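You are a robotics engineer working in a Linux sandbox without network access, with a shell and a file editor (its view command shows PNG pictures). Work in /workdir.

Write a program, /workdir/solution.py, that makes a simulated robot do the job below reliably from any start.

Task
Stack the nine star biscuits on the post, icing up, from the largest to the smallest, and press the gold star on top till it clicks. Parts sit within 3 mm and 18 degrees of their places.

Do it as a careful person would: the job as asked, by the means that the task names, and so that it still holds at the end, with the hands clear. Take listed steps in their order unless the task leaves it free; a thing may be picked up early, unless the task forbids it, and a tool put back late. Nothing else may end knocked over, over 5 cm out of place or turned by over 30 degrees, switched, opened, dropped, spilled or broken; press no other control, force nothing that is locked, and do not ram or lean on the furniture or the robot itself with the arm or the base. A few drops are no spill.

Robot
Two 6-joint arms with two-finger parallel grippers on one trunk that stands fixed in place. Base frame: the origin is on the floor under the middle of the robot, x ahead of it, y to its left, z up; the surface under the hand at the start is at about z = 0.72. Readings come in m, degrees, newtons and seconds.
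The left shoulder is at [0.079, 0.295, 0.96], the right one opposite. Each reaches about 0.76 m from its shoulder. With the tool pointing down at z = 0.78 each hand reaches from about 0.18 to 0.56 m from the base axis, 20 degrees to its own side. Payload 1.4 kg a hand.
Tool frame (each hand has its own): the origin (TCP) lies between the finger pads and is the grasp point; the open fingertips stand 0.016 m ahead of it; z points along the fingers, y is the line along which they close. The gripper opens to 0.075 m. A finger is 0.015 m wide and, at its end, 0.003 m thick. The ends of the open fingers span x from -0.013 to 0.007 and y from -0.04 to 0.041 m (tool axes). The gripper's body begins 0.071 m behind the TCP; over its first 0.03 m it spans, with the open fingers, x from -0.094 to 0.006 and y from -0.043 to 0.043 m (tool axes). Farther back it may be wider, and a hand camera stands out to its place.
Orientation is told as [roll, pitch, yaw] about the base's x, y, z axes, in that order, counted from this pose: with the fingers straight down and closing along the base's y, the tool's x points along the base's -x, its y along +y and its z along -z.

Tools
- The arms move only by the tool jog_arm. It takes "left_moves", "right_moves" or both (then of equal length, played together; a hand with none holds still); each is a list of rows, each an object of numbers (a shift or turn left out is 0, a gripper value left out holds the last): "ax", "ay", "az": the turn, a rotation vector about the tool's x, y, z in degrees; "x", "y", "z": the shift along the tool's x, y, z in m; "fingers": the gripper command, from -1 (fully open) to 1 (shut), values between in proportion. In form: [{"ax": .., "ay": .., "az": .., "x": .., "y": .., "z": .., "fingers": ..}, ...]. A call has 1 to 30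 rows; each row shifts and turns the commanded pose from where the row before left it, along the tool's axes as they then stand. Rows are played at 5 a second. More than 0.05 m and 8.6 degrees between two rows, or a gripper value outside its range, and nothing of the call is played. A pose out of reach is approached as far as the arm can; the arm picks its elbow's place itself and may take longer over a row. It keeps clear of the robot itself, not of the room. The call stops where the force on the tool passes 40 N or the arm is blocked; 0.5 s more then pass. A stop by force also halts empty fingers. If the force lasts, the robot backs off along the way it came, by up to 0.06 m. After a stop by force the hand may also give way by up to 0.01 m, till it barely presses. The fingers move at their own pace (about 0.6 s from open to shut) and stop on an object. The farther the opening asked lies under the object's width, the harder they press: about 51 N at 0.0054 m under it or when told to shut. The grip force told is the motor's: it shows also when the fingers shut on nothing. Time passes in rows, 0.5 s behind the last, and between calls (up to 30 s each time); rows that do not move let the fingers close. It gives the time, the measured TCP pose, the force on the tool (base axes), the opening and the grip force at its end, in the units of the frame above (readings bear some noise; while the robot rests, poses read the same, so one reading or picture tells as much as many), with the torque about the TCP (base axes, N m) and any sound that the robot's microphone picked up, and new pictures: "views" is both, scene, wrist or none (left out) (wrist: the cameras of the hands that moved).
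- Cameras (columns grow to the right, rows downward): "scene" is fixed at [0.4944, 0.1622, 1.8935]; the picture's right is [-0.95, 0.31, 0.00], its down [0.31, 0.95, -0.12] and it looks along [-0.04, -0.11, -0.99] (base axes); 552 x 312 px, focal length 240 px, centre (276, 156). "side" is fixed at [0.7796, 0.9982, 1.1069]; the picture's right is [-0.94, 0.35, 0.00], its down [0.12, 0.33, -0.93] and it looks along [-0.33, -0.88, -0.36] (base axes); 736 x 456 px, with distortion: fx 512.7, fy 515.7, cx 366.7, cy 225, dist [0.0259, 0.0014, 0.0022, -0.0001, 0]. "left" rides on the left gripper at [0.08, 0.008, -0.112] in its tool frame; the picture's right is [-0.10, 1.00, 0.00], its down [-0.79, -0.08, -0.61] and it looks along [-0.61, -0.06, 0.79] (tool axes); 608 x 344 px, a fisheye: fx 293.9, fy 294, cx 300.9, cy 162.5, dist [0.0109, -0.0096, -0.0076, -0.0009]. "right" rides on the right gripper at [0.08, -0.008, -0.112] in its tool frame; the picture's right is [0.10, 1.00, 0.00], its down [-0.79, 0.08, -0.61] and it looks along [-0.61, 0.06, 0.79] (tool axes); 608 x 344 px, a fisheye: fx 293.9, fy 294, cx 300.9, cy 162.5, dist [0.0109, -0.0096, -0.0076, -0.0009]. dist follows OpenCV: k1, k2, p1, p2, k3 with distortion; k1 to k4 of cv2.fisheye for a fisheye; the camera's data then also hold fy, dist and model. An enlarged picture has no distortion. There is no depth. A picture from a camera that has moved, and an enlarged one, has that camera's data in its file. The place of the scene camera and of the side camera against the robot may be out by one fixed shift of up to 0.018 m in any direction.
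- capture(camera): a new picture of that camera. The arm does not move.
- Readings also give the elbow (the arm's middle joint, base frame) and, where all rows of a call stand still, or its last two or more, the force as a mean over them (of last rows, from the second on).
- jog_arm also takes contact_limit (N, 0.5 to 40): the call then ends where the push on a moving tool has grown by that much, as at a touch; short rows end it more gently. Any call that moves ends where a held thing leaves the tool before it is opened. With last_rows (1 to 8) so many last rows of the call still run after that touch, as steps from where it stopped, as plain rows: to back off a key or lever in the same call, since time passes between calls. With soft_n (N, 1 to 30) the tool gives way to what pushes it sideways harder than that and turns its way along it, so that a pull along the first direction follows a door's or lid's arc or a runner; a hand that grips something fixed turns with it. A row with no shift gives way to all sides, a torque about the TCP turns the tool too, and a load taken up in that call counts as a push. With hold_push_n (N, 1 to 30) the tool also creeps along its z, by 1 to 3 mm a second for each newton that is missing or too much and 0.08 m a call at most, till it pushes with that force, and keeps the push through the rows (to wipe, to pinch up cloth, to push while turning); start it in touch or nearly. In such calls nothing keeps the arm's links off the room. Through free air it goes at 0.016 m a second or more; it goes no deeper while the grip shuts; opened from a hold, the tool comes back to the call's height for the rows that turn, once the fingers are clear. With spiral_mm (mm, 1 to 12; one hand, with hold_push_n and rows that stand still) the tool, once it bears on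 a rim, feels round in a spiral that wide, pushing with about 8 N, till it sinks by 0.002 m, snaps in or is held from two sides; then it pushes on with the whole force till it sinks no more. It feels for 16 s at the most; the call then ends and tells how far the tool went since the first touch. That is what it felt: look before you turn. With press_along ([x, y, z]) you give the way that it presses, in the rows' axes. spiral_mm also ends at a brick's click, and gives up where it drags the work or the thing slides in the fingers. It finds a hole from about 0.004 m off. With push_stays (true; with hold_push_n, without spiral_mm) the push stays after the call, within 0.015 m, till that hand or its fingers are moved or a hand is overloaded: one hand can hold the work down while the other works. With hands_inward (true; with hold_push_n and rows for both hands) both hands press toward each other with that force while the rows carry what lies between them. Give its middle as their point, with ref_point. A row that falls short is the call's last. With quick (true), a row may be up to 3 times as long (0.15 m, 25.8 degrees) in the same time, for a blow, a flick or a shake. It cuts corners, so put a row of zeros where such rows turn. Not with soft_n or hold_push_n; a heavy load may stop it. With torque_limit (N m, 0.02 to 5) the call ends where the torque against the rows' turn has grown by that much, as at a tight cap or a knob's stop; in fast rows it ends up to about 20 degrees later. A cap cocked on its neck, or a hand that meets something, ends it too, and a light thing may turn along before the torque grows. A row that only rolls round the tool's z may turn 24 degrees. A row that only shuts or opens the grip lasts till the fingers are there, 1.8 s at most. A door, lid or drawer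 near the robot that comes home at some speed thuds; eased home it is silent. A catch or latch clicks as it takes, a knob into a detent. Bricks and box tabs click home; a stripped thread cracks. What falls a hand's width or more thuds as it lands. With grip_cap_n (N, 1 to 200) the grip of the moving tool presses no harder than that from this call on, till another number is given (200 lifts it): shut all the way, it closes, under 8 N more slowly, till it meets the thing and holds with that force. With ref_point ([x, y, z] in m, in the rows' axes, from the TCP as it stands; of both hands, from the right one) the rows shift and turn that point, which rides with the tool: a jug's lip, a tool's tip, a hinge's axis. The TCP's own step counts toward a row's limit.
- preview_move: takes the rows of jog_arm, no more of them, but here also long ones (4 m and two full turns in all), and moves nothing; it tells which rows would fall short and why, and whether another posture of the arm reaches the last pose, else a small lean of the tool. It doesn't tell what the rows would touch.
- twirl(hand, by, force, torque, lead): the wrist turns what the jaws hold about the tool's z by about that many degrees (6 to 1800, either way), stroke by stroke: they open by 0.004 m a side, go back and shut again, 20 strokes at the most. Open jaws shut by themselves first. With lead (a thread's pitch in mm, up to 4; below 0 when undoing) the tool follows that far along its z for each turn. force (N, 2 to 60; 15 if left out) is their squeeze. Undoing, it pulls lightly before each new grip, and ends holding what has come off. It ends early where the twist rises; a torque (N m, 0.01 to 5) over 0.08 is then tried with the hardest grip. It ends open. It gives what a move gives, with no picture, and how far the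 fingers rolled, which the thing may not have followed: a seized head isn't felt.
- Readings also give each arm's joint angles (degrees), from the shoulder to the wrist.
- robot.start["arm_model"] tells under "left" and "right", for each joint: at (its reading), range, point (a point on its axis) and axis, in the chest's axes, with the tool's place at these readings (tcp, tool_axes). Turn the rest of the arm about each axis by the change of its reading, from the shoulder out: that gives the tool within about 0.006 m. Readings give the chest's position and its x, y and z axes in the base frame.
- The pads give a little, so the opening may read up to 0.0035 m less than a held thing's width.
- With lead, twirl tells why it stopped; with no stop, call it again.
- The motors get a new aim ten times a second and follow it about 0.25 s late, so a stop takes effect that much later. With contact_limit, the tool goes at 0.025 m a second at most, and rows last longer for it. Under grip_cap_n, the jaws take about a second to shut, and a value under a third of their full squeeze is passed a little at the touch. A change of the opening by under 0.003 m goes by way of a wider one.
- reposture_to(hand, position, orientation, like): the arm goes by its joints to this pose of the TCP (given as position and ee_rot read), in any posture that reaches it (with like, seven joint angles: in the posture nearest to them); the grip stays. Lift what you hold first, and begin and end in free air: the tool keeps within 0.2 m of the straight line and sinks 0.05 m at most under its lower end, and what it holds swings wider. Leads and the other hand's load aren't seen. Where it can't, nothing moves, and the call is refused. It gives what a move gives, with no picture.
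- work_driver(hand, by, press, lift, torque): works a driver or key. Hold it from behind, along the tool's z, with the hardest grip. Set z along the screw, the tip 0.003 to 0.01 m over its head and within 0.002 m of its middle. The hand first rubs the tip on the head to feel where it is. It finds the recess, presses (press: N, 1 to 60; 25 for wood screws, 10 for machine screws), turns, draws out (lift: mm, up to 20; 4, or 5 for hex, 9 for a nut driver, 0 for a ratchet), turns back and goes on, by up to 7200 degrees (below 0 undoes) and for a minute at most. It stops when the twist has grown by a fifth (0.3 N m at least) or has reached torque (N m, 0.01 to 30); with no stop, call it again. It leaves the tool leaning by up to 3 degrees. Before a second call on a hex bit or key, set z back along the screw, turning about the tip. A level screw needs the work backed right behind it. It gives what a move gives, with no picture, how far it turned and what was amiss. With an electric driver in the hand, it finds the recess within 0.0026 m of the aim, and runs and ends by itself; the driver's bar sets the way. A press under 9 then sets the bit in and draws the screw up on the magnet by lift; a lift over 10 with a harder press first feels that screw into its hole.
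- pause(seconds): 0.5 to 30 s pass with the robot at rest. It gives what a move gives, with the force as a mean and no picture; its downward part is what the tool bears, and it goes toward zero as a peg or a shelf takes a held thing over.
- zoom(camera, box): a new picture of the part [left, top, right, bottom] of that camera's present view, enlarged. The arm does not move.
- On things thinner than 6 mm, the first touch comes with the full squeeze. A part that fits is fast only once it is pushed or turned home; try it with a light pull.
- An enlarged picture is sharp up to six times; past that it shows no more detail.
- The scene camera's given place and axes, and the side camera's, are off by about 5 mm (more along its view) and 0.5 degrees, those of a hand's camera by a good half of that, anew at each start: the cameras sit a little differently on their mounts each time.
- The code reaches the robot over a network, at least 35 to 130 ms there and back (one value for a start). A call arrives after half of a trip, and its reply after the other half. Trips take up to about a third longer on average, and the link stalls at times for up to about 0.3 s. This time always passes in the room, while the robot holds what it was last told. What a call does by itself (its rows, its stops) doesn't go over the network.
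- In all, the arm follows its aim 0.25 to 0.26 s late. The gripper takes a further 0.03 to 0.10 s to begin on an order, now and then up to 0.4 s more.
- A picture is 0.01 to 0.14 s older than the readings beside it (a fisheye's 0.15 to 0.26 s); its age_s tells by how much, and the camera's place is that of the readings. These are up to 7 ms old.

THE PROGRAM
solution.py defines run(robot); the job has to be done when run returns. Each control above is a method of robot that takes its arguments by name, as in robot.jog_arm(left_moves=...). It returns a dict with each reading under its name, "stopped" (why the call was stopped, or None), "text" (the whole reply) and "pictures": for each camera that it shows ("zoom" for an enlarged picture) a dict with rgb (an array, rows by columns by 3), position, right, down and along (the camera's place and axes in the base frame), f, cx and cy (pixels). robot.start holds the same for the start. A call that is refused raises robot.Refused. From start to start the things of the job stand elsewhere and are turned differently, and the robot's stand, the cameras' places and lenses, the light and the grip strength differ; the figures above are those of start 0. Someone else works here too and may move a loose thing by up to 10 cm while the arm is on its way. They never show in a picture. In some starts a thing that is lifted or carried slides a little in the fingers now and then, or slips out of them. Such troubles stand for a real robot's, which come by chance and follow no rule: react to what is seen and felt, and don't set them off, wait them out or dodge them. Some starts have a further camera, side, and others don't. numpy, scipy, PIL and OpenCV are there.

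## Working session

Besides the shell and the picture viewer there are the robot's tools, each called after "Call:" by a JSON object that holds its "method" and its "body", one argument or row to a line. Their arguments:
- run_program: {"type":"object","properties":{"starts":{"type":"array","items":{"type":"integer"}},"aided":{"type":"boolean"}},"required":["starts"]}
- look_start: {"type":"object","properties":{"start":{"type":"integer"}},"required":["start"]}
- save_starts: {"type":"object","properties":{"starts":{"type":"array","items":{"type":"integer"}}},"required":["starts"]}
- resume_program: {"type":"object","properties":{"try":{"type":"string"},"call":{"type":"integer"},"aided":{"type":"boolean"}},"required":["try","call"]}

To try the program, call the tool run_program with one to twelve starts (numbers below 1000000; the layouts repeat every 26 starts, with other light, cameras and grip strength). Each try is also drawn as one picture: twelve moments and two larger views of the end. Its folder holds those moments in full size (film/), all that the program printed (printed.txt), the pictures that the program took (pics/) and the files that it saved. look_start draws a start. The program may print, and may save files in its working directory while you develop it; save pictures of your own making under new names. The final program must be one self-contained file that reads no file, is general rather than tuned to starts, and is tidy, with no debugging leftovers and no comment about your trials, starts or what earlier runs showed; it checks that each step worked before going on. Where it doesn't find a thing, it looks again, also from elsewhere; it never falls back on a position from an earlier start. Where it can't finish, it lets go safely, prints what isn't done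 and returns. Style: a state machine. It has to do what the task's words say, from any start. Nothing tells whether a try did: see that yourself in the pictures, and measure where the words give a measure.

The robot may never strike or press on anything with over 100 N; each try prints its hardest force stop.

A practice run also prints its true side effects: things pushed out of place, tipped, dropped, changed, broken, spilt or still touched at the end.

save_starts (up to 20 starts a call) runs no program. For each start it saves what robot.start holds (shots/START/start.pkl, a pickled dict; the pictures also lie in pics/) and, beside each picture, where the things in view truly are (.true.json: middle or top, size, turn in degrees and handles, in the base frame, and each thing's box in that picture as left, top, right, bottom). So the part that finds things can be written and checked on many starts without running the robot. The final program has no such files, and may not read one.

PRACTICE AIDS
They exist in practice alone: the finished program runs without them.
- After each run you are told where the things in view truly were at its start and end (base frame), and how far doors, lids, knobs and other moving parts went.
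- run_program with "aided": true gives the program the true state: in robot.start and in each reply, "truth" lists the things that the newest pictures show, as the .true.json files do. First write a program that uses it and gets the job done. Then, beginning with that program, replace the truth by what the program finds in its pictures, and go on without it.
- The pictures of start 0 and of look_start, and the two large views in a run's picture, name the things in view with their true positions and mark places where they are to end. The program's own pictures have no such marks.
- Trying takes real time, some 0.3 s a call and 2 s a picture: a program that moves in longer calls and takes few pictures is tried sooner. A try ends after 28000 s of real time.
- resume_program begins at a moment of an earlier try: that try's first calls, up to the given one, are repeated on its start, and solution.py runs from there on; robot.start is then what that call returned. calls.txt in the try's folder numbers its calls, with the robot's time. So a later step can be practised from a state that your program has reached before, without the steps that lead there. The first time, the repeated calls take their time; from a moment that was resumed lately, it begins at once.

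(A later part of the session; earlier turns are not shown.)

```bash
cd /workdir; cat src/c_vision.py src/e_see.py
```

```text
# ---------------------------------------------------------------- pictures

class View:
    """A picture with its camera; `pose` has the axes right, down and along."""

    def __init__(self, picture, pose=None):
        self.rgb = picture["rgb"]
        self.pose = pose or Pose(picture["position"], Rotation.from_matrix(
            np.column_stack([picture[axis] for axis in ("right", "down", "along")])).as_matrix())
        self.f, self.centre = picture["f"], np.array([picture["cx"], picture["cy"]])
        self.fisheye = picture["dist"] if picture.get("model") == "fisheye" else None
        self.size = np.array(self.rgb.shape[1::-1])
        self._colours = None

    def project(self, points):
        local = (np.atleast_2d(points) - self.pose.p) @ self.pose.rot
        if self.fisheye is None:
            return local[:, :2] / np.maximum(local[:, 2:], 1e-3) * self.f + self.centre
        off = np.maximum(np.hypot(local[:, 0], local[:, 1]), 1e-9)
        angle = np.arctan2(off, local[:, 2])
        bent = angle * np.polyval([*self.fisheye[::-1], 1.0], np.minimum(angle, 1.2) ** 2)
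        return local[:, :2] * (bent / off)[:, None] * self.f + self.centre

    def rays(self, pixels):
        """Directions through pixels of a picture without distortion."""
        pixels = np.atleast_2d(pixels)
        return np.c_[(pixels - self.centre) / self.f, np.ones(len(pixels))] @ self.pose.rot.T

    def on_level(self, pixels, z):
        rays = self.rays(pixels)
        return self.pose.p + rays * ((z - self.pose.p[2]) / np.minimum(rays[:, 2:], -1e-3))

    def box(self, middle, halves):
        """The box within the picture that is nearest to the one asked for."""
        halves = np.minimum(halves, self.size / 2).astype(int)
        middle = np.clip(np.round(middle), halves, self.size - halves).astype(int)
        return np.r_[middle - halves, middle + halves].tolist()

    def contains(self, pixels, margin=0):
        return np.all((pixels >= margin) & (pixels <= self.size - margin), axis=-1)

    @property
    def colours(self):
        if self._colours is None:
            self._colours = Colours(self.rgb)
        return self._colours


class Colours:
    """Maps of a picture that are above zero where a material shows, whatever the light's tint."""

    def __init__(self, rgb):
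        self.smooth = cv2.GaussianBlur(rgb.astype(np.float32), (0, 0), 0.8)
        logs = np.log(self.smooth + 8)
        red, blue = logs[..., 0] - logs[..., 1], logs[..., 2] - logs[..., 1]
        self.light = self.smooth.mean(axis=2)
        grey = (np.abs(red - 0.05) < 0.2) & (np.abs(blue + 0.05) < 0.22) & (self.light > 50)
        if grey.mean() > 0.03:
            red, blue = red - np.median(red[grey]), blue - np.median(blue[grey])
        self.red_ratio, self.blue_ratio = red, blue
        self.green = -0.22 - red
        self.red = np.minimum(red + blue - 0.1, red - 0.12)
        self.baked = np.minimum(np.minimum(red - blue - 0.3, 0.25 * red - blue - 0.2), np.minimum(2 * red, -2 * blue - 0.2))
        self.gold = np.minimum(red - blue - 0.35, 3 * red)
        self.tinted = -0.2 - blue


def sample(image, pixels):
    """Bilinear values of an image at an array (rows, columns, 2) of pixel places."""
    pixels = (pixels - 0.5).astype(np.float32)
    return cv2.remap(image, pixels[..., 0], pixels[..., 1], cv2.INTER_LINEAR, borderMode=cv2.BORDER_REPLICATE)


def blobs(mask, least):
    """The pixel places of each connected patch of at least so many pixels."""
    labels, _ = ndimage.label(mask)
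    for number, box in enumerate(ndimage.find_objects(labels), 1):
        rows, columns = np.nonzero(labels[box] == number)
        if len(rows) >= least:
            yield np.c_[columns + box[1].start, rows + box[0].start] + 0.5


# ---------------------------------------------------------------- fitting models to pictures

def hulls_of(view, pose, pieces):
    """Each convex piece's outline in the picture: its corners and their pixels."""
    outlines = []
    for corners in pieces:
        pixels = view.project(pose(corners))
        order = cv2.convexHull(pixels.astype(np.float32), returnPoints=False)[:, 0]
        outlines.append((corners[order], pixels[order]))
    return outlines


def normals_of(steps):
    return np.c_[steps[:, 1], -steps[:, 0]] / np.maximum(np.hypot(steps[:, 0], steps[:, 1]), 1e-9)[:, None]


def covered(pixels, hulls, margin):
    """Which pixels lie in one of the convex outlines, each grown by a margin."""
    inside = np.zeros(len(pixels), bool)
    for _, corners in hulls:
        normals = normals_of(np.roll(corners, -1, axis=0) - corners)
        inside |= (pixels @ normals.T - (corners * normals).sum(axis=1)).max(axis=1) < margin
    return inside


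def silhouette(pieces, count=400):
    """The outline of a body made of convex pieces, as `fit` takes it."""
    def outline(view, pose):
        hulls = hulls_of(view, pose, pieces)
        steps = [np.roll(pixels, -1, axis=0) - pixels for _, pixels in hulls]
        pitch = max(2.0, sum(np.hypot(*step.T).sum() for step in steps) / count / 1.5)
        points, normals = [], []
        for index, ((corners, _), step) in enumerate(zip(hulls, steps)):
            run = np.r_[0, np.cumsum(np.hypot(*step.T))]
            places = np.arange(pitch / 2, run[-1], pitch)
            edge = np.searchsorted(run, places) - 1
            part = ((places - run[edge]) / (run[edge + 1] - run[edge]))[:, None]
            on_edge = corners[edge] * (1 - part) + np.roll(corners, -1, axis=0)[edge] * part
            normal = normals_of(step[edge])
            free = ~covered(view.project(pose(on_edge)) + 2 * normal, hulls[:index] + hulls[index + 1:], 0.5)
            points.append(on_edge[free])
            normals.append(normal[free])
        return np.vstack(points), np.vstack(normals)
    return outline


def flat_outline(edges, per_edge=20):
    """The outline of straight edges (start, end) of a face that lies to their left, seen from above."""
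    part = np.linspace(0, 1, per_edge)[None, :, None]
    starts, ends = np.array(edges)[:, :1], np.array(edges)[:, 1:]
    points = (starts * (1 - part) + ends * part).reshape(-1, 3)
    ahead = points + np.repeat(ends[:, 0] - starts[:, 0], per_edge, axis=0) * 0.01

    def outline(view, pose):
        return points, normals_of(view.project(pose(points)) - view.project(pose(ahead)))
    return outline


def edge_offsets(field, pixels, normals, reach):
    """How far out along each normal the nearest fall of the field through zero lies (nan: none)."""
    places = np.arange(-reach - 4, reach + 4.1, 0.5)
    values = sample(field, pixels[:, None] + places[None, :, None] * normals[:, None])
    falls = (values[:, :-1] > 0) & (values[:, 1:] <= 0) & (np.abs(places[:-1]) <= reach)
    nearest = np.where(falls, np.abs(places[:-1] + 0.25), np.inf).argmin(axis=1)
    rows = np.arange(len(pixels))
    high, low = values[rows, nearest], values[rows, nearest + 1]
    offsets = places[nearest] + 0.5 * high / np.maximum(high - low, 1e-6)
    return np.where(falls[rows, nearest], offsets, np.nan)


def sharpened(view, pixels, normals, offsets):
    """Moves the offsets to where the colour is half way between the two sides."""
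    places = np.arange(-2.5, 2.6, 0.5)
    known = np.nan_to_num(offsets)
    colours = sample(view.colours.smooth, pixels[:, None] + (known[:, None] + places)[..., None] * normals[:, None])
    change = colours[:, -1] - colours[:, 0]
    slope = np.maximum((np.diff(colours, axis=1) * change[:, None]).sum(axis=2), 0) ** 2
    return offsets + slope @ (places[:-1] + 0.25) / np.maximum(slope.sum(axis=1), 1e-9)


class Fit:
    """A fitted pose; for each part, the count of outline points that met an edge and their share of those in view."""

    def __init__(self, pose, points=(0,), shares=(0.0,)):
        self.pose, self.points, self.shares = pose, points, shares

    def holds(self, share, points):
        return self.shares[0] >= share and self.points[0] >= points


def fit(view, parts, guess, sway, reaches, hidden=(), prior=None):
    """Fits a model's outlines to the edges in a picture.

    parts: (outline, field, slack); an outline may show wider or narrower by about slack pixels.
    sway: how far the pose may lie from the prior (the guess if none is given): three lengths,
    then three angles. reaches: how many pixels to search in each round. hidden: convex outlines
    of what stands in front.
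    """
    pose, prior, widening = guess, prior or guess, np.zeros(len(parts))
    stiffness = 1 / np.r_[sway[:3], np.radians(sway[3:]), [slack for *_, slack in parts]] ** 2
    for reach in reaches:
        points, normals, targets, owners = [], [], [], []
        for index, (outline, field, _) in enumerate(parts):
            corners, normal = outline(view, pose)
            pixels = view.project(pose(corners)) + widening[index] * normal
            seen = view.contains(pixels, 4) & ~covered(pixels, hidden, 4)
            if seen.any():
                corners, normal, pixels = corners[seen], normal[seen], pixels[seen]
                offsets = sharpened(view, pixels, normal, edge_offsets(field, pixels, normal, reach))
                points.append(corners)
                normals.append(normal)
                targets.append((pixels * normal).sum(axis=1) + offsets)
                owners.append(np.eye(len(parts))[np.full(len(corners), index)])
        if sum(np.isfinite(target).sum() for target in targets) < 12:
            return Fit(pose)
        in_view = np.vstack(owners).sum(axis=0)
        found = np.isfinite(np.concatenate(targets))
        points, normals, targets, owners = (np.concatenate(rows)[found] for rows in (points, normals, targets, owners))
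        for width in np.maximum(0.5, reach * np.array([0.6, 0.35, 0.2, 0.12])):
            placed = pose(points)
            pixels = view.project(placed)
            errors = targets - owners @ widening - (pixels * normals).sum(axis=1)
            slopes = np.column_stack([((view.project(placed + 1e-5 * axis) - pixels) * normals).sum(axis=1) / 1e-5
                                      for axis in np.eye(3)])
            slopes = np.c_[slopes, np.cross(placed - pose.p, slopes), owners]
            weights = 1 / (1 + (errors / width) ** 2) ** 2 / max(width, 1.0) ** 2
            strayed = np.r_[pose.p - prior.p, np.radians(turn_of(pose.rot @ prior.rot.T)), widening]
            step = np.linalg.solve(slopes.T @ (slopes * weights[:, None]) + np.diag(stiffness),
                                   slopes.T @ (errors * weights) - stiffness * strayed)
            pose, widening = Pose(pose.p + step[:3], spin(np.degrees(step[3:6])) @ pose.rot), widening + step[6:]
    met = owners[np.abs(errors) < 1.2].sum(axis=0)
    return Fit(pose, met, met / np.maximum(in_view, 1))


def scan(view, field, polygon, guess, reach, turns, hidden=()):
    """Slides and turns a level polygon about a guess; gives the pose where it covers the field best."""
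    pitch = 0.001
    half = int(np.linalg.norm(polygon, axis=1).max() / pitch) + 5
    span = int(reach / pitch)
    x, y = np.meshgrid(*[np.arange(-half - span, half + span + 1) * pitch] * 2)
    pixels = view.project(guess.p + np.c_[x.ravel(), y.ravel(), np.zeros(x.size)])
    known = (view.contains(pixels) & ~covered(pixels, hidden, 0)).reshape(x.shape)
    level = (np.sign(sample(field, pixels.reshape(*x.shape, 2))) * known).astype(np.float32)
    trials = []
    for turn in turns:
        inside = np.zeros((2 * half + 1,) * 2, np.float32)
        corners = Pose.flat((0, 0, 0), guess.yaw + turn)(polygon)[:, :2] / pitch + half
        cv2.fillPoly(inside, [np.round(corners * 16).astype(np.int32)], 1.0, shift=4)
        pattern = 2 * inside - cv2.dilate(inside, cv2.getStructuringElement(cv2.MORPH_ELLIPSE, (9, 9)))
        _, score, _, place = cv2.minMaxLoc(cv2.matchTemplate(level, pattern, cv2.TM_CCORR))
        trials.append((score, turn, place))
    _, turn, place = max(trials)
    return Pose.flat(guess.p + np.r_[np.array(place) - span, 0] * pitch, guess.yaw + turn)


def sweep(view, field, pieces, guess, reach):
    """Slides a body across the line of sight, at a few distances; gives the pose where it covers the field best."""
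    shrink = 4
    span = int(view.f * reach / length(guess.p - view.pose.p) / shrink)
    level = cv2.resize(np.sign(field), None, fx=1 / shrink, fy=1 / shrink, interpolation=cv2.INTER_AREA)
    trials = []
    for scale in (0.8, 0.9, 1.0, 1.12, 1.25):
        pose = Pose(view.pose.p + scale * (guess.p - view.pose.p), guess.rot)
        inside = np.zeros_like(level)
        for _, corners in hulls_of(view, pose, pieces):
            cv2.fillConvexPoly(inside, np.round(corners / shrink).astype(np.int32), 1.0)
        pattern = 2 * inside - cv2.dilate(inside, np.ones((9, 9)))
        _, score, _, place = cv2.minMaxLoc(cv2.matchTemplate(np.pad(level, span), pattern, cv2.TM_CCORR))
        ray = view.rays(view.project(pose.p) + shrink * (np.array(place) - span))[0]
        trials.append((score / (np.abs(pattern).sum() + 1), Pose(view.pose.p + ray * length(pose.p - view.pose.p) / length(ray), guess.rot)))
    return max(trials, key=lambda trial: trial[0])[1]



# ---------------------------------------------------------------- finding the parts

COARSE, FINE = (24, 16, 10, 6, 4, 3), (10, 6, 4, 3)
LOOSE = (0.02, 0.02, 0.02, 6, 6, 10)
SIXTHS = range(-30, 30, 6)
RISES = (0.0, 0.012, -0.012, 0.024, 0.034, -0.024)
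WORK_AREA = np.array([(0.15, -0.67), (0.88, 0.67)])


def icing_part(view, rank, place=Pose()):
    return flat_outline([(place(start), place(end)) for start, end in icing_edges(rank)]), view.colours.green, 0.3


def best_of(fits):
    return max(fits, key=lambda result: result.shares[0] * min(result.points[0], 150))


def find_biscuit(view, rank, guess, reach, hidden):
    """The pose of the biscuit of a rank, icing up, within a reach of a guess; None if it isn't there."""
    parts = [icing_part(view, rank)]
    found = fit(view, parts, guess, LOOSE, COARSE, hidden)
    for rise in RISES:
        if not found.holds(0.88, 150):
            start = scan(view, view.colours.green, icing_star(rank), guess.shifted(UP * rise), reach, SIXTHS, hidden)
            found = best_of([found, fit(view, parts, start, LOOSE, COARSE, hidden)])
    near = length(found.pose.p - guess.p) < 1.5 * reach + 0.015
    return found.pose if near and found.holds(0.7, 100) else None


def find_held_biscuit(view, rank, guess, hidden):
    """The pose of a biscuit that hangs on the fingertips, where it may have swung; its icing shows nearly edge-on."""
    parts, found = [icing_part(view, rank)], Fit(guess)
    for swing in (0, -10, 10, -20, 20):
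        if not found.holds(0.62, 110):
            start = Pose(guess.p, spin(swing * view.pose.rot[:, 0]) @ guess.rot)
            found = best_of([found, fit(view, parts, start, (0.0005, 0.0005, 0.0005, 8, 8, 8), COARSE, hidden)])
    return found.pose if found.holds(0.48, 100) else None


def rank_of(view, rank, pose, hidden):
    """A rank, or its neighbour if that suits a biscuit clearly better: all holes are of one size and turned by turns."""
    def share(other):
        start = Pose(view.pose.p + (pose.p - view.pose.p) * tip_radius(other) / tip_radius(rank), pose.rot)
        return fit(view, [icing_part(view, other)], start, LOOSE, FINE, hidden).shares[0] + 0.08 * (other == rank)
    return max(range(max(rank - 1, 0), min(rank + 2, COUNT)), key=share)


def fit_stand(view, count, guess, reach, hidden):
    """Fits the post and the top of so many biscuits, whose hole gives the yaw."""
    top = Pose(UP * stack_top(count)) if count == 0 else seat(count - 1)
    post = (silhouette(post_shape(top.p[2]), 200), view.colours.baked, 2.0)
    if count == 0:
        main, polygon, turns = (silhouette(BASE_SHAPE), view.colours.red, 0.3), ring(BASE_RADIUS, 0.0, 48), [0]
    else:
        main, polygon, turns = icing_part(view, count - 1, top), icing_star(count - 1), SIXTHS

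    def fit_from(start):
        sway = (*LOOSE[:5], 10 if count else 0.01)
        rough = fit(view, [main], start, sway, COARSE, hidden)
        return fit(view, [main, post], rough.pose, sway, (16, *FINE), hidden, start)

    found = fit_from(guess)
    for rise in RISES:
        if not found.holds(0.8, 150):
            start = scan(view, main[1], polygon, (guess @ top).shifted(UP * rise), reach, turns, hidden)
            found = best_of([found, fit_from(start @ top.inverse())])
    return found if found.holds(0.6, 100) and (count == COUNT or found.shares[1] > 0.25) else None


def find_stand(view, count, guess, reach, hidden):
    found = fit_stand(view, count, guess, reach, hidden)
    return found and found.pose


def find_pin(view, count, stand, hidden):
    """Corrects a good guess of the stand from the top of the post, which tells little of its distance."""
    top = Pose(UP * POST_TOP)
    pieces = [top.inverse()(piece) for piece in post_shape(max(stack_top(count) + 0.003, 0.09))]
    parts = [(silhouette(pieces, 300), view.colours.baked, 2.0)]
    guess = stand @ top
    starts = [guess.shifted(aside * view.pose.rot[:, 0]) for aside in (0.0, -0.006, 0.006, -0.012, 0.012)]
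    fits = [fit(view, parts, start, (0.001, 0.001, 0.001, 0.5, 0.5, 10), COARSE, hidden) for start in starts]
    found = max(fits, key=lambda result: result.points[0] * result.shares[0])
    return found.pose @ top.inverse() if found.holds(0.55, 50) else None


def post_aside(view, count, stand, hidden):
    """How far the post's shaft shows to the side of where it is expected, as a shift; None if it doesn't show."""
    parts = [(silhouette(post_shape(max(stack_top(count) + 0.003, 0.07)), 300), view.colours.baked, 2.0)]
    side = np.cross(UP, heading(azimuth_of(stand.p - view.pose.p)))
    fits = [fit(view, parts, stand.shifted(aside * side), (0.001, 0.001, 0.001, 0.05, 0.05, 10), COARSE, hidden)
            for aside in (0.0, -0.004, 0.004)]
    found = max(fits, key=lambda result: result.points[0])
    return side * (side @ (found.pose(UP * POST_TOP) - stand(UP * POST_TOP))) if found.holds(0.4, 20) else None


def post_yaw(view, stand, hidden):
    """The bare post's yaw, from its six-sided foot on the base."""
    foot = [np.vstack([ring(POST_RADIUS, BASE_TOP + z, 6) for z in (0.0, POST_SHOULDER - BASE_TOP)])]
    parts = [(silhouette(foot, 1500), view.colours.baked, 0.3)]
    fits = [fit(view, parts, stand @ Pose.flat((0, 0, 0), turn), (0.001, 0.001, 0.001, 0.2, 0.2, 15), COARSE, hidden)
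            for turn in range(0, 60, 15)]
    found = max(fits, key=lambda result: result.points[0])
    return found.pose.yaw if found.holds(0.5, 40) else None


def find_star(view, guess, reach, hidden, turns=(0,), turn_sway=20):
    """The gold star's pose within a reach of a guess, turned by about one of the given angles."""
    gold = view.colours.gold
    guesses = [Pose(guess.p, spin(UP * turn) @ guess.rot) for turn in turns]
    starts = guesses + [sweep(view, gold, STAR_SHAPE, guess, reach) for guess in guesses if reach]
    found = best_of(fit(view, [(silhouette(STAR_SHAPE), gold, 0.4)], start, (0.02, 0.02, 0.02, 3, 3, turn_sway), COARSE, hidden)
                    for start in starts)
    return found.pose if found.holds(0.45, 60) else None


class Patch:
    """A patch of a picture taken as lying level at a height: its pose as a six-pointed star, its area,
    how golden it is and the rank, as a fraction, of the biscuit whose icing is this large."""

    def __init__(self, view, pixels, z):
        points = view.on_level(pixels, z)
        depths = (points - view.pose.p) @ view.pose.rot[:, 2]
        areas = depths ** 3 / (view.f ** 2 * abs(view.pose.p[2] - z))
        middle, self.area = np.average(points, axis=0, weights=areas), areas.sum()
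        self.glow = float(np.percentile(view.colours.gold[tuple(pixels.astype(int).T[::-1])], 80))
        around = (points - middle)[:, :2] @ [1, 1j]
        sixfold = np.sum(areas * around ** 6 / (np.abs(around) ** 3 + 1e-12))
        self.pose = Pose.flat(middle, np.degrees(np.angle(sixfold)) / 6)
        self.rank = (0.05735 - np.sqrt((self.area + 0.0004) / 1.61)) / 0.004155


def work_area_in(view):
    columns, rows = np.meshgrid(*(np.arange(size) + 0.5 for size in view.size))
    places = view.on_level(np.c_[columns.ravel(), rows.ravel()], TABLE + THICK)[:, :2]
    return np.all((places > WORK_AREA[0]) & (places < WORK_AREA[1]), axis=1).reshape(rows.shape)


def base_in(view, near=None):
    """Where the stand's red base shows, if it does: bare, or else between the biscuits' points near a known place."""
    red = ndimage.binary_opening(work_area_in(view) & (view.colours.red > 0) & (view.colours.red_ratio > 0.5))
    patches = [view.on_level(pixels, TABLE + BASE_TOP)[:, :2] for pixels in blobs(red, 12)]
    if near is not None:
        patches = [points for points in patches if length(points.mean(axis=0) - near.p[:2]) < 0.17]
    largest = max(patches, key=len, default=None)
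    if largest is None:
        return None
    together = np.vstack([points for points in patches if length(points.mean(axis=0) - largest.mean(axis=0)) < 0.11])
    middle, radius = cv2.minEnclosingCircle(together.astype(np.float32))
    return Pose((*middle, TABLE)) if 0.6 < radius / BASE_RADIUS < 1.4 else None


def spots_in(view):
    """The patches of a small picture that may be biscuits or the gold star, the strongest in colour first."""
    spots = [(-view.colours.tinted[tuple(pixels.astype(int).T[::-1])].max(), index, Patch(view, pixels, TABLE + THICK))
             for index, pixels in enumerate(blobs(work_area_in(view) & (view.colours.tinted > 0), 5))]
    return [patch for *_, patch in sorted(spots) if patch.area < 0.03]


def parts_in(view):
    """What lies wholly in a sharp picture: biscuits' icing, and gold or baked things without icing."""
    inside = work_area_in(view)
    green, red, gold = (inside & (field > 0) for field in (view.colours.green, view.colours.red, view.colours.gold))
    icings = [Patch(view, pixels, TABLE + THICK + 0.002) for pixels in blobs(green, 60) if view.contains(pixels, 2).all()]
    bare = [Patch(view, pixels, TABLE + THICK + 0.006) for pixels in blobs(ndimage.binary_closing(gold | green | red), 40)
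            if view.contains(pixels, 2).all() and (green | red)[tuple(pixels.astype(int).T[::-1])].mean() < 0.1]
    return [patch for patch in icings if -1.5 < patch.rank < COUNT + 1], bare
```

```bash
cd /workdir; cat src/f_table.py src/g_grips.py dev/wrap.py
```

```text
# ---------------------------------------------------------------- what lies on the table

def hand_spheres():
    """The hand behind its fingertips as balls (x, y, z, radius) in the tool's frame."""
    fingers = [(0, 0, 0.0, 0.008), (-0.006, 0, -0.016, 0.013), (-0.014, 0, -0.035, 0.021), (-0.04, 0, -0.04, 0.018)]
    body = [(x, y, z, 0.022) for x in (-0.016, -0.044, -0.072) for y in (-0.026, 0, 0.026) for z in (-0.072, -0.1, -0.13)]
    camera = [(0.08, y, -0.114, 0.012) for y in (-0.008, 0.008)] + [(x, 0, -0.116, 0.012) for x in (0.02, 0.04, 0.06)]
    return np.array(fingers + body + camera)


HAND, FINGER_BALLS = hand_spheres(), 4
TRUNK_FRONT, TRUNK_SIDE, TRUNK_TOP = 0.175, 0.45, 0.885


class Table:
    """What is known of the things on the table, in the terms of the arms' readings."""

    def __init__(self):
        self.stand, self.count = None, 0
        self.biscuits, self.bare = [], []
        self.fresh = False      # no part has been gone for since the lists were made
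        self.shunned = []       # ways that did not work for the part that is due

    def survey(self, robot, parts=True):
        """Finds the stand and lists the parts anew: the overhead camera's whole picture shows where to enlarge it."""
        wide = View(robot.capture(camera="scene")["pictures"]["scene"])

        def enlarged(pose):
            box = wide.box(wide.project(pose.p)[0], wide.size / 10)
            return View(robot.zoom(camera="scene", box=box)["pictures"]["zoom"], wide.pose)

        self.take_stand(enlarged(self.stand) if self.count else wide)
        if parts:
            self.biscuits, self.bare, self.fresh = [], [], True
            for spot in spots_in(wide)[:16]:
                known = any(apart(spot.pose, patch.pose) < 0.025 for patch in self.biscuits + self.bare)
                if not known and not self.on_stand(spot):
                    self.take_parts(enlarged(spot.pose))

    def take_stand(self, view):
        base = base_in(view, self.stand if self.count else None)
        if base and (self.stand is None or apart(base, self.stand) > 0.03):
            self.stand = Pose(base.p, (self.stand or base).rot)

    def take_parts(self, view):
        """Adds the loose parts in a picture; of two patches at one place the larger, which is less hidden, counts."""
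        for listed, patches in zip((self.biscuits, self.bare), parts_in(view)):
            patches, listed[:] = sorted(listed + patches, key=lambda patch: -patch.area), []
            for patch in patches:
                if not self.on_stand(patch) and all(apart(patch.pose, other.pose) > 0.03 for other in listed):
                    listed.append(patch)

    def take_missing(self, view):
        """Adds what is missing from a slanting picture, in which sizes are too rough to tell ranks."""
        if self.stand is None:
            self.take_stand(view)
        known = [patch.pose for patch in self.biscuits] + [self.stand] * bool(self.count)
        icings, bare = ([patch for patch in patches if all(apart(patch.pose, pose) > 0.06 for pose in known)]
                        for patches in parts_in(view))
        if self.count == COUNT:
            self.bare += bare
        elif icings and self.next_part() is None:
            self.biscuits.append(min(icings, key=lambda patch: abs(patch.rank - self.count)))
            self.biscuits[-1].rank = self.count

    def on_stand(self, patch):
        return self.stand is not None and apart(patch.pose, self.stand) < (BASE_RADIUS + 0.004 if self.count else 0.03)

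    def next_part(self):
        """The largest biscuit, if all are in sight or its size is the one that is due; at last the gold star."""
        if self.count == COUNT:
            return self.star()
        nearest = min(self.biscuits, key=lambda patch: abs(patch.rank - self.count), default=None)
        if len(self.biscuits) == COUNT - self.count:
            return min(self.biscuits, key=lambda patch: patch.rank)
        return nearest if nearest and abs(nearest.rank - self.count) < 0.55 else None

    def star(self):
        likely = [patch for patch in self.bare if 0.00015 < patch.area < 0.0013 and patch.glow > 0.35]
        return max(likely, key=lambda patch: patch.glow, default=None)

    def clearance(self, arm, pose, joints, floor, but):
        """The least gap between an arm and the trunk, the sheets' rims or the things on the table, but for one of them."""
        things = [(self.stand.p, BASE_RADIUS, BASE_TOP), (self.stand.p, POST_RADIUS, POST_TOP)]
        things += [(self.stand.p, tip_radius(rank), stack_top(rank + 1)) for rank in range(self.count)]
        things += [(patch.pose.p, tip_radius(patch.rank), THICK + 0.004) for patch in self.biscuits if patch is not but]
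        things += [(patch.pose.p, 0.025, STAR_HEIGHT + 0.004) for patch in [self.star()] if patch and patch is not but]
        links = arm.chain.forward(joints)[1][2:]
        along = np.vstack([np.linspace(start, end, 6) for start, end in zip(links, links[1:])])
        middles, radii = np.vstack([pose(HAND[:, :3]), along]), np.r_[HAND[:, 3], np.full(len(along), 0.04)]
        gaps = [np.maximum(np.hypot(*(middles - place)[:, :2].T) - radius, middles[:, 2] - floor - top) - radii
                for place, radius, top in things]
        gaps.append(np.max([middles[:, 0] - TRUNK_FRONT, np.abs(middles[:, 1]) - TRUNK_SIDE, middles[:, 2] - TRUNK_TOP], axis=0) - radii)
        return min(np.min(gaps), (middles[:, 2] - floor - RIM - radii)[FINGER_BALLS:].min())

    def cost(self, arm, poses, floor, but=None):
        """How ill an arm goes through some poses, with the table at a height; infinite if it can't."""
        total, joints = 0.0, None
        for pose in poses:
            joints = arm.solve(pose, joints)
            gap = -1 if joints is None else self.clearance(arm, pose, joints, floor, but)
            if gap < 0.003:
                return np.inf
            total += arm.chain.strain(joints) + 3 * max(0.0, 1 - gap / 0.02) ** 2
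        azimuth = azimuth_of(poses[0].rot[:, 2])
        return total / len(poses) + sum(way.arm is arm and abs(wrap(way.azimuth - azimuth)) < 15 for way in self.shunned)


# ---------------------------------------------------------------- ways to take a part

HOLE_DEPTH, HOLE_SPREAD = 0.005, 0.0105
HOOK_DEPTH, EASY_REACH = 0.002, 0.675
STAR_OPENING = 0.045

# The hand comes along an azimuth and leans forward. For a far part it also rolls, which lifts its
# camera off the table, and stops short of the part's middle.
Way = namedtuple("Way", "arm azimuth lean roll short", defaults=(0.0, 0.0))


def in_hole(biscuit, way):
    """The hand with its shut fingertips in a biscuit's hole."""
    twice = np.radians(2 * way.lean)
    back, down = 0.0012 + HOLE_DEPTH * np.cos(twice), HOLE_DEPTH * np.sin(twice)
    return hand_pose(biscuit.p - back * heading(way.azimuth) - down * UP, way.azimuth, way.lean)


def hooked(biscuit, way):
    """The rolled hand with the lowest corner of its shut fingertips in a biscuit's hole."""
    pose = hand_pose(biscuit.p - way.short * heading(way.azimuth) - HOOK_DEPTH * UP, way.azimuth, way.lean, way.roll)
    return pose.shifted(pose.rot[:, 1] * np.sign(pose.rot[2, 1]) * FINGERTIP_SPREAD)


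def on_star(star, way):
    """The hand with its pads at the gold star's plate, clear of the socket."""
    rot = hand_pose(np.zeros(3), way.azimuth, way.lean, way.roll).rot
    along = heading(way.azimuth + wrap(star.yaw - way.azimuth, 180))
    return Pose(star.p + UP * (0.033 + 0.05 * way.short) - way.short * along - rot @ PAD, rot)


def between_pads(star, hand):
    """The gold star's pose in the tool's frame once the closing fingers have turned it flat."""
    star = hand.inverse() @ star
    across = np.array([0.0, np.sign(star.rot[1, 1]), 0.0])
    flat = Pose(PAD, aligning(star.rot[:, 1], across)) @ star.shifted(-PAD)
    return Pose(flat.p * (1, 0, 1), flat.rot)


def overlooking(part, way):
    return before(hand_pose(part.p, way.azimuth, way.lean), way, way.short, 0.075)


def before(pose, way, back=0.02, rise=0.05):
    """Where the hand stops to look before it goes on to a pose."""
    return pose.shifted(UP * rise - back * heading(way.azimuth))


def cheapest(offers, cost_of):
    """Of (cost, way) pairs, the way that costs least with a further cost added; None if none will do."""
    least, best = np.inf, None
    for cost, way in sorted(offers, key=lambda offer: offer[0]):
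        if cost < least and (cost := cost + cost_of(way)) < least:
            least, best = cost, way
    return best


def way_to_post(table, arm, lean):
    """The cost and the way of bringing a biscuit to the post along one of the post's corners."""
    stand = table.stand
    nearest = stand.yaw + 60 * np.floor((arm.bearing(stand) - stand.yaw) / 60)
    ways = [Way(arm, azimuth, lean) for azimuth in (nearest, nearest + 60)]
    costs = [table.cost(arm, [in_hole(Pose(stand(UP * (POST_TOP + z))), way) for z in (0.06, 0.025)], stand.p[2]) for way in ways]
    return min(costs), ways[int(np.argmin(costs))]


def way_to_pin(table, way):
    """The cost and the way of bringing the gold star, held as in a way, to the pin."""
    stand, offers = table.stand, []
    for aside in (0, -20, 20):
        turned = way._replace(azimuth=way.arm.bearing(stand) + aside)
        poses = [on_star(Pose.flat(stand(UP * z), turned.azimuth), turned) for z in (STAR_SEAT, POST_TOP + 0.02)]
        offers.append((table.cost(way.arm, poses, stand.p[2]) + abs(aside) / 40, turned))
    return min(offers, key=lambda offer: offer[0])


def way_to_look(table, part, arms):
    """The best way to look at a part from above."""
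    offers = [(((lean - 36) / 15) ** 2 + abs(aside) / 100 + 5 * back, Way(arm, arm.bearing(part.pose) + aside, lean, short=back))
              for arm, lean, aside, back in itertools.product(arms, (36, 46, 54), (0, -35, 35), (0.03, 0.06, 0.09))]
    return cheapest(offers, lambda way: table.cost(way.arm, [overlooking(part.pose, way)], TABLE))


def way_to_biscuit(table, part, arms, busy, azimuth=None):
    """The best way to take the next biscuit by its hole, along one of the hole's corners and rather near an azimuth."""
    biscuit, offers = part.pose, []
    corner = biscuit.yaw + hole_turn(table.count)
    for arm, lean in itertools.product(arms, (30, 36, 42, 48, 52)):
        if arm.distance(biscuit) < 0.72:
            fixed = way_to_post(table, arm, lean)[0] + ((lean - 41) / 10) ** 2 + 0.3 * (arm is not busy)
            nearest = arm.bearing(biscuit) + wrap(corner - arm.bearing(biscuit), 60)
            for askew, sixth in itertools.product((0, -10, 10, -20, 20), (0, -1, 1)):
                way = Way(arm, nearest + 60 * sixth + askew, lean)
                offers.append((fixed + (askew / 14) ** 2 + 2 * (azimuth is not None and abs(way.azimuth - azimuth) > 25), way))
    return cheapest(offers, lambda way: table.cost(
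        way.arm, [in_hole(biscuit, way), before(in_hole(biscuit, way), way)], biscuit.p[2] - THICK, part))


def way_to_hook(table, part, arm):
    """The best way to hook a far biscuit's hole: the steeper the finger's underside, the better it holds."""
    biscuit = part.pose
    choices = itertools.product(range(50, 67, 2), (-30, 30, -45, 45, -60, 60, -72, 72), (0.003, 0.005), (0, -15, 15))
    offers = [((lean + 17 * np.sin(np.radians(abs(roll)))) / 2 + 200 * short + abs(aside) / 30,
               Way(arm, arm.bearing(biscuit) + aside, lean, roll, short)) for lean, roll, short, aside in choices]

    def cost_of(way):
        hook = hooked(biscuit, way)
        poses = [hook, before(hook, way, 0.0, 0.025), before(hook, way, 0.03, 0.0)]
        return table.cost(arm, poses, biscuit.p[2] - THICK, part)
    return cheapest(offers, cost_of)


def pull_for(table, part, way, slant):
    """The shift that draws a hooked biscuit nearer, slanting to the side that has more room."""
    def room(shift):
        others = [patch.pose for patch in table.biscuits + table.bare if patch is not part] + [table.stand]
        return min(0.12, *(apart(part.pose.shifted(shift), other) for other in others)) - 0.1 * way.arm.distance(part.pose.shifted(shift))
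    distance = np.clip(way.arm.distance(part.pose) - EASY_REACH, 0.02, 0.035)
    return max((-distance * heading(way.azimuth + side * slant) for side in (1, -1)), key=room)


def way_to_star(table, part, arms, busy):
    """The best way to take the gold star by its flat sides; closing fingers turn it to suit them."""
    star, offers = part.pose, []
    for arm, lean in itertools.product(arms, (24, 32, 40, 48, 54, 58, 62, 66)):
        if arm.distance(star) < 0.78:
            fixed = way_to_pin(table, Way(arm, 0.0, lean))[0] + ((lean - 36) / 15) ** 2 + 0.3 * (arm is not busy)
            stretches = itertools.product((0, -30, 30, -45, 45), (0.0, 0.008, 0.014, 0.018, 0.022)) if lean > 50 else [(0, 0.0)]
            for (roll, short), aside in itertools.product(stretches, range(-30, 31, 10) if lean > 50 else range(-100, 101, 10)):
                way = Way(arm, arm.bearing(star) + aside, lean, roll, short)
                askew = np.degrees(np.arccos(min(1.0, abs(on_star(star, way).rot[:, 1] @ star.rot[:, 1]))))
                if askew < 65:
                    offers.append((fixed + (askew / 25) ** 2 + 200 * short + abs(roll) / 30, way))
    return cheapest(offers, lambda way: table.cost(
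        way.arm, [on_star(star, way), before(on_star(star, way), way, 0.03, 0.04)], star.p[2], part))


# ---- development only
_log=open('log.txt','w',buffering=1);_print=print
def print(*a,**k):
    _print(*a,**k,file=_log)
    if not (str(a[0]).startswith('  ') or str(a[0])[0].isdigit()) or str(a[0]).startswith('   !!'): _print(f'{_T[0]:.0f}s',*a)
import pickle,functools,time as _time
np.set_printoptions(precision=1,suppress=True,linewidth=220)
LOG=[];_fit=fit;_fits=[];_T=[0.0]
def fit(*a,**k):
    r=_fit(*a,**k);_fits.append((a[1],r));return r
def _wrapfind(name):
    f=globals()[name]
    def g(view,*a,**k):
        _fits.clear();r0=r=f(view,*a,**k)
        if isinstance(r,Fit): r=r.pose
        parts,best=max(_fits,key=lambda x:x[1].shares[0]*x[1].points[0]*len(x[0])) if _fits else ([],Fit(Pose()))
        n=len(LOG);im=view.rgb[...,::-1].copy()
        for o,*_ in parts:
            for u in view.project(best.pose(o(view,best.pose)[0])): cv2.circle(im,(int(u[0]),int(u[1])),0,(255,0,255),-1)
        cv2.putText(im,f'{n} {name} {np.round(best.shares,2).tolist()} {"ok" if r is not None else "NONE"}',(3,im.shape[0]-8),0,0.6,(0,255,255),2)
        cv2.imwrite(f'ov_{n:03d}.jpg',im)
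        enc=lambda x:('P',x.p,x.rot) if isinstance(x,Pose) else x
        LOG.append(dict(name=name,png=cv2.imencode('.png',view.rgb)[1],pose=enc(view.pose),f=view.f,centre=view.centre,a=[enc(x) for x in a],k=k,r=enc(r)))
        pickle.dump(LOG[-1],open(f'look_{n:03d}.pkl','wb'))
        guess=[x for x in a if isinstance(x,Pose)][0]
        off=Pose(UP*POST_TOP) if name in('fit_stand','find_pin') else Pose()
        d=f'{((r@off).p-(guess@off).p)*1000} {turn_of(r.rot@guess.rot.T)}' if isinstance(r,Pose) else r*1000 if isinstance(r,np.ndarray) else r
        print(f'   [{n}] {name.split("_")[1]} {np.round(best.shares,2).tolist()} {int(best.points[0])} {d}')
        return r0
    globals()[name]=g
for _n in ('find_biscuit','find_held_biscuit','fit_stand','find_pin','post_yaw','post_aside','find_star'): _wrapfind(_n)
_note=Arm.note
def _n2(self,reply):
    _note(self,reply);_T[0]=reply.get('t',0);self.reply=reply
    if reply.get('heard') or reply.get('stopped'): print('   !!',reply.get('heard'),reply.get('stopped'))
Arm.note=_n2
_settle=Arm.reach
def _s2(self,goal,speed,within,tries,point=FINGERTIP):
    n=len(MOVES);r=_settle(self,goal,speed,within,tries,point)
    if within<0.002: print('   settle',len(MOVES)-n-1,f'{r*1000:.1f}',(goal(point)-self.pose(point))*1000,f'{self.pose.angle_to(goal):.1f}')
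    return r
Arm.reach=_s2
_cal=Arm.calibrate
def _c2(self):
    m=self.mount.p;r=_cal(self);print('   calibrate',self.side,r,(self.mount.p-m)*1000);return r
Arm.calibrate=_c2
def _wrapstate(name):
    f=getattr(Job,name)
    @functools.wraps(f)
    def g(self):
        if name not in('choose',): print(f'{_T[0]:.0f}s {name} k={self.table.count} {self.arm.side} az={self.way.azimuth:.0f} lean={self.way.lean} r{self.way.roll:.0f} s{self.way.short*1000:.0f} open={self.arm.opening*1000:.1f} calls={CALLS[0]}')
        r=f(self)
        if name=='survey': print('   stand',self.table.stand and self.table.stand.p*1000,'ranks',[float(round(p.rank,2)) for p in self.table.biscuits],'bare',[(round(p.area*1e6),round(p.glow,2),p.pose.p[:2].round(2).tolist()) for p in self.table.bare if p.area<0.007 and p.glow>0.2])
        return r
    setattr(Job,name,g)
for _n in [n for n in 'verify leave prepare scout crown admire relocate survey search inspect choose approach pull pick carry thread check free choose_star approach_star pick_star carry_star set_star press finish recover give_up put_back'.split() if hasattr(Job,n)]: _wrapstate(_n)
CALLS=[0]
class Counted:
    def __init__(s,r): s._r=r;s.start=r.start;s.Refused=r.Refused
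    def __getattr__(s,n):
        f=getattr(s._r,n)
        def g(**k):
            CALLS[0]+=1;return f(**k)
        return g
MOVES=[];_fo=Arm.follow
def _fo2(self,aims,rest=1):
    r=_fo(self,aims,rest);MOVES.append((self.side,_T[0],self.aim.p,self.aim.rot,self.reading.p,self.reading.rot,self.joints,self.reply[self.side+'_wrist_force'],rest,len(aims)));return r
Arm.follow=_fo2
def _trace(J,g):
    a=J.arm;print('     at',spin(-UP*J.way.azimuth)@(a.pose.p-g.p)*1000,'lag',spin(-UP*J.way.azimuth)@(a.aim.p-a.reading.p)*1000,'F',a.force,a.joints[1:4])
Job.trace=_trace
def run(robot):
    try: Job(Counted(robot)).run();print('end',_T[0],CALLS[0])
    finally: pickle.dump((MOVES,{k:v for k,v in robot.start.items() if k!='pictures'}),open('moves.pkl','wb'))
```

Call:
{"method": "run_program", "body": {
  "starts": [54,57,36,32,66,71]
}}

```text
start 54: the program ran to its end; ended at 551 s after 355 calls; force stops 0; side effects: none; picture: runs/026_start54/film.png
truly, at the start (base frame, m): iced star biscuit middle [0.673, -0.073, 0.726], turned -47.0 degrees; iced star biscuit middle [0.545, 0.36, 0.73], turned -32.0 degrees; iced star biscuit middle [0.548, 0.108, 0.73], turned 163.0 degrees; iced star biscuit middle [0.767, -0.49, 0.726], turned -10.0 degrees; iced star biscuit middle [0.289, -0.311, 0.726], turned -123.0 degrees; iced star biscuit middle [0.319, 0.024, 0.726], turned -96.0 degrees; iced star biscuit middle [0.591, 0.225, 0.73], turned 102.0 degrees; iced star biscuit middle [0.518, -0.222, 0.73], turned -109.0 degrees; iced star biscuit middle [0.399, 0.158, 0.726], turned 34.0 degrees; gold star finial middle [0.535, -0.448, 0.747], turned -31.0 degrees; biscuit tree stand middle [0.52, -0.07, 0.79], turned -90.0 degrees; baking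 sheet middle [0.594, -0.357, 0.724], turned -83.0 degrees
truly, at the end (base frame, m): iced star biscuit middle [0.52, -0.07, 0.742], turned -24.0 degrees; iced star biscuit middle [0.52, -0.07, 0.754], turned -93.0 degrees; iced star biscuit middle [0.52, -0.07, 0.766], turned 142.0 degrees; iced star biscuit middle [0.52, -0.07, 0.778], turned 28.0 degrees; iced star biscuit middle [0.52, -0.07, 0.79], turned -88.0 degrees; iced star biscuit middle [0.52, -0.07, 0.802], turned -90.0 degrees; iced star biscuit middle [0.52, -0.07, 0.814], turned 89.0 degrees; iced star biscuit middle [0.52, -0.07, 0.826], turned -91.0 degrees; iced star biscuit middle [0.52, -0.07, 0.838], turned 28.0 degrees; gold star finial middle [0.52, -0.07, 0.871], turned 26.0 degrees
60s    !! thud None
216s pick: the fingertips missed the hole of biscuit 4
323s pick: biscuit 6 is not where it was seen
538s    !! snap None
545s The nine biscuits are stacked and the gold star has clicked.
551s end 550.8 355

start 57: the program ran to its end; ended at 437 s after 286 calls; force stops 0; side effects: none; picture: runs/026_start57/film.png
truly, at the start (base frame, m): iced star biscuit middle [0.529, -0.08, 0.73], turned 139.0 degrees; iced star biscuit middle [0.405, 0.512, 0.73], turned -37.0 degrees; iced star biscuit middle [0.581, 0.309, 0.726], turned 84.0 degrees; iced star biscuit middle [0.283, -0.12, 0.726], turned -43.0 degrees; iced star biscuit middle [0.547, -0.476, 0.726], turned -104.0 degrees; iced star biscuit middle [0.375, 0.383, 0.73], turned -73.0 degrees; iced star biscuit middle [0.489, 0.411, 0.73], turned -70.0 degrees; iced star biscuit middle [0.633, 0.111, 0.726], turned 71.0 degrees; iced star biscuit middle [0.385, 0.292, 0.73], turned 149.0 degrees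; gold star finial middle [0.737, -0.005, 0.743], turned -18.0 degrees; baking sheet middle [0.431, 0.389, 0.724], turned -96.0 degrees; baking sheet middle [0.52, -0.195, 0.724], turned -90.0 degrees; cake pillar middle [0.445, -0.845, 0.794], turned -90.0 degrees; peppermint stick middle [0.39, 0.955, 0.754], turned 0.0 degrees; cake pillar middle [0.445, -0.895, 0.794], turned -90.0 degrees; wooden rest middle [0.39, 0.955, 0.747], turned 0.0 degrees
truly, at the end (base frame, m): iced star biscuit middle [0.47, 0.081, 0.742], turned 154.0 degrees; iced star biscuit middle [0.47, 0.08, 0.754], turned -90.0 degrees; iced star biscuit middle [0.47, 0.08, 0.766], turned 32.0 degrees; iced star biscuit middle [0.47, 0.081, 0.778], turned 30.0 degrees; iced star biscuit middle [0.47, 0.081, 0.79], turned -27.0 degrees; iced star biscuit middle [0.47, 0.081, 0.802], turned -150.0 degrees; iced star biscuit middle [0.47, 0.08, 0.814], turned -90.0 degrees; iced star biscuit middle [0.47, 0.08, 0.826], turned 90.0 degrees; iced star biscuit middle [0.47, 0.08, 0.838], turned 90.0 degrees; gold star finial middle [0.47, 0.081, 0.871], turned -41.0 degrees
55s    !! thud None
425s    !! snap None
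432s The nine biscuits are stacked and the gold star has clicked.
437s end 437.2 286

start 36: the program ran to its end; ended at 402 s after 281 calls; force stops 0; side effects: none; picture: runs/026_start36/film.png
truly, at the start (base frame, m): iced star biscuit middle [0.688, 0.025, 0.726], turned -24.0 degrees; iced star biscuit middle [0.481, 0.474, 0.73], turned -31.0 degrees; iced star biscuit middle [0.563, 0.257, 0.73], turned -71.0 degrees; iced star biscuit middle [0.616, -0.154, 0.73], turned -39.0 degrees; iced star biscuit middle [0.508, -0.332, 0.73], turned -39.0 degrees; iced star biscuit middle [0.373, 0.277, 0.726], turned 51.0 degrees; iced star biscuit middle [0.759, 0.224, 0.726], turned -147.0 degrees; iced star biscuit middle [0.503, -0.096, 0.73], turned 154.0 degrees; iced star biscuit middle [0.372, 0.082, 0.726], turned -4.0 degrees; gold star finial middle [0.295, -0.1, 0.743], turned 66.0 degrees; biscuit tree stand middle [0.47, 0.08, 0.79], turned -90.0 degrees; baking sheet middle [0.52, 0.355, 0.724], turned -90.0 degrees; baking sheet middle [0.564, -0.203, 0.724], turned -92.0 degrees
truly, at the end (base frame, m): iced star biscuit middle [0.47, 0.08, 0.742], turned -28.0 degrees; iced star biscuit middle [0.47, 0.08, 0.754], turned -90.0 degrees; iced star biscuit middle [0.47, 0.08, 0.766], turned -91.0 degrees; iced star biscuit middle [0.47, 0.08, 0.778], turned -31.0 degrees; iced star biscuit middle [0.47, 0.08, 0.79], turned -29.0 degrees; iced star biscuit middle [0.47, 0.08, 0.802], turned 31.0 degrees; iced star biscuit middle [0.47, 0.08, 0.814], turned -150.0 degrees; iced star biscuit middle [0.47, 0.08, 0.826], turned 149.0 degrees; iced star biscuit middle [0.47, 0.08, 0.838], turned 29.0 degrees; gold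 star finial middle [0.47, 0.08, 0.871], turned 152.0 degrees
56s    !! thud None
390s    !! snap None
396s The nine biscuits are stacked and the gold star has clicked.
402s end 402.2 281

start 32: the program ran to its end; ended at 455 s after 324 calls; force stops 0; side effects: none; picture: runs/026_start32/film.png
truly, at the start (base frame, m): iced star biscuit middle [0.664, 0.036, 0.726], turned -178.0 degrees; iced star biscuit middle [0.441, 0.492, 0.73], turned -32.0 degrees; iced star biscuit middle [0.496, 0.234, 0.73], turned -44.0 degrees; iced star biscuit middle [0.566, -0.13, 0.73], turned 164.0 degrees; iced star biscuit middle [0.289, -0.192, 0.726], turned -52.0 degrees; iced star biscuit middle [0.422, 0.361, 0.73], turned -68.0 degrees; iced star biscuit middle [0.659, 0.153, 0.726], turned 72.0 degrees; iced star biscuit middle [0.551, -0.281, 0.73], turned 168.0 degrees; iced star biscuit middle [0.369, 0.106, 0.726], turned 95.0 degrees; gold star finial middle [0.759, -0.331, 0.743], turned -136.0 degrees; biscuit tree stand middle [0.47, 0.08, 0.79], turned -90.0 degrees; baking sheet middle [0.478, 0.372, 0.724], turned -91.0 degrees; baking sheet middle [0.52, -0.195, 0.724], turned -90.0 degrees
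truly, at the end (base frame, m): iced star biscuit middle [0.47, 0.079, 0.742], turned 150.0 degrees; iced star biscuit middle [0.47, 0.079, 0.754], turned -89.0 degrees; iced star biscuit middle [0.47, 0.079, 0.766], turned -90.0 degrees; iced star biscuit middle [0.47, 0.079, 0.778], turned 149.0 degrees; iced star biscuit middle [0.47, 0.08, 0.79], turned -90.0 degrees; iced star biscuit middle [0.47, 0.08, 0.802], turned -89.0 degrees; iced star biscuit middle [0.47, 0.079, 0.814], turned 90.0 degrees; iced star biscuit middle [0.47, 0.079, 0.826], turned -149.0 degrees; iced star biscuit middle [0.47, 0.08, 0.838], turned 90.0 degrees; gold star finial middle [0.47, 0.08, 0.871], turned -102.0 degrees
86s    !! thud None
383s press: the gold star did not click
440s    !! snap None
447s The nine biscuits are stacked and the gold star has clicked.
455s end 454.6 324

start 66: the program ran to its end; ended at 496 s after 318 calls; force stops 0; side effects: none; picture: runs/026_start66/film.png
truly, at the start (base frame, m): iced star biscuit middle [0.695, 0.019, 0.726], turned -79.0 degrees; iced star biscuit middle [0.481, 0.474, 0.73], turned -31.0 degrees; iced star biscuit middle [0.563, 0.257, 0.73], turned -71.0 degrees; iced star biscuit middle [0.534, -0.235, 0.73], turned 104.0 degrees; iced star biscuit middle [0.536, -0.362, 0.73], turned -30.0 degrees; iced star biscuit middle [0.346, 0.113, 0.726], turned 155.0 degrees; iced star biscuit middle [0.768, 0.367, 0.726], turned -1.0 degrees; iced star biscuit middle [0.294, -0.115, 0.726], turned 68.0 degrees; iced star biscuit middle [0.439, 0.322, 0.73], turned -137.0 degrees; gold star finial middle [0.583, -0.051, 0.747], turned -151.0 degrees; biscuit tree stand middle [0.47, 0.08, 0.79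], turned -90.0 degrees; baking sheet middle [0.52, 0.355, 0.724], turned -90.0 degrees; baking sheet middle [0.57, -0.227, 0.724], turned -82.0 degrees
truly, at the end (base frame, m): iced star biscuit middle [0.47, 0.08, 0.742], turned -90.0 degrees; iced star biscuit middle [0.47, 0.08, 0.754], turned -90.0 degrees; iced star biscuit middle [0.47, 0.08, 0.766], turned -90.0 degrees; iced star biscuit middle [0.47, 0.08, 0.778], turned 150.0 degrees; iced star biscuit middle [0.47, 0.08, 0.79], turned 30.0 degrees; iced star biscuit middle [0.47, 0.08, 0.802], turned 90.0 degrees; iced star biscuit middle [0.47, 0.08, 0.814], turned -30.0 degrees; iced star biscuit middle [0.47, 0.081, 0.826], turned 150.0 degrees; iced star biscuit middle [0.47, 0.08, 0.838], turned -151.0 degrees; gold star finial middle [0.47, 0.08, 0.871], turned -137.0 degrees
94s    !! thud None
482s    !! snap None
488s The nine biscuits are stacked and the gold star has clicked.
495s end 495.4 318

start 71: the program ran to its end; ended at 457 s after 285 calls; force stops 0; side effects: none; picture: runs/026_start71/film.png
truly, at the start (base frame, m): iced star biscuit middle [0.59, -0.097, 0.73], turned -79.0 degrees; iced star biscuit middle [0.481, 0.474, 0.73], turned -31.0 degrees; iced star biscuit middle [0.563, 0.257, 0.73], turned -71.0 degrees; iced star biscuit middle [0.58, -0.25, 0.73], turned -51.0 degrees; iced star biscuit middle [0.468, -0.327, 0.73], turned -46.0 degrees; iced star biscuit middle [0.237, 0.291, 0.726], turned -44.0 degrees; iced star biscuit middle [0.782, 0.309, 0.726], turned -120.0 degrees; iced star biscuit middle [0.481, -0.211, 0.73], turned 164.0 degrees; iced star biscuit middle [0.477, 0.366, 0.73], turned -178.0 degrees; gold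 star finial middle [0.282, -0.218, 0.743], turned -54.0 degrees; biscuit tree stand middle [0.47, 0.08, 0.79], turned -90.0 degrees; baking sheet middle [0.52, 0.355, 0.724], turned -90.0 degrees; baking sheet middle [0.538, -0.206, 0.724], turned -98.0 degrees
truly, at the end (base frame, m): iced star biscuit middle [0.47, 0.08, 0.742], turned -89.0 degrees; iced star biscuit middle [0.47, 0.08, 0.754], turned -89.0 degrees; iced star biscuit middle [0.47, 0.08, 0.766], turned -92.0 degrees; iced star biscuit middle [0.47, 0.08, 0.778], turned -28.0 degrees; iced star biscuit middle [0.47, 0.08, 0.79], turned -34.0 degrees; iced star biscuit middle [0.47, 0.08, 0.802], turned -90.0 degrees; iced star biscuit middle [0.47, 0.08, 0.814], turned -150.0 degrees; iced star biscuit middle [0.47, 0.08, 0.826], turned -150.0 degrees; iced star biscuit middle [0.47, 0.08, 0.838], turned 150.0 degrees; gold star finial middle [0.47, 0.08, 0.871], turned -29.0 degrees
103s    !! thud None
131s    !! thud None
445s    !! snap None
451s The nine biscuits are stacked and the gold star has clicked.
457s end 456.9 285
```

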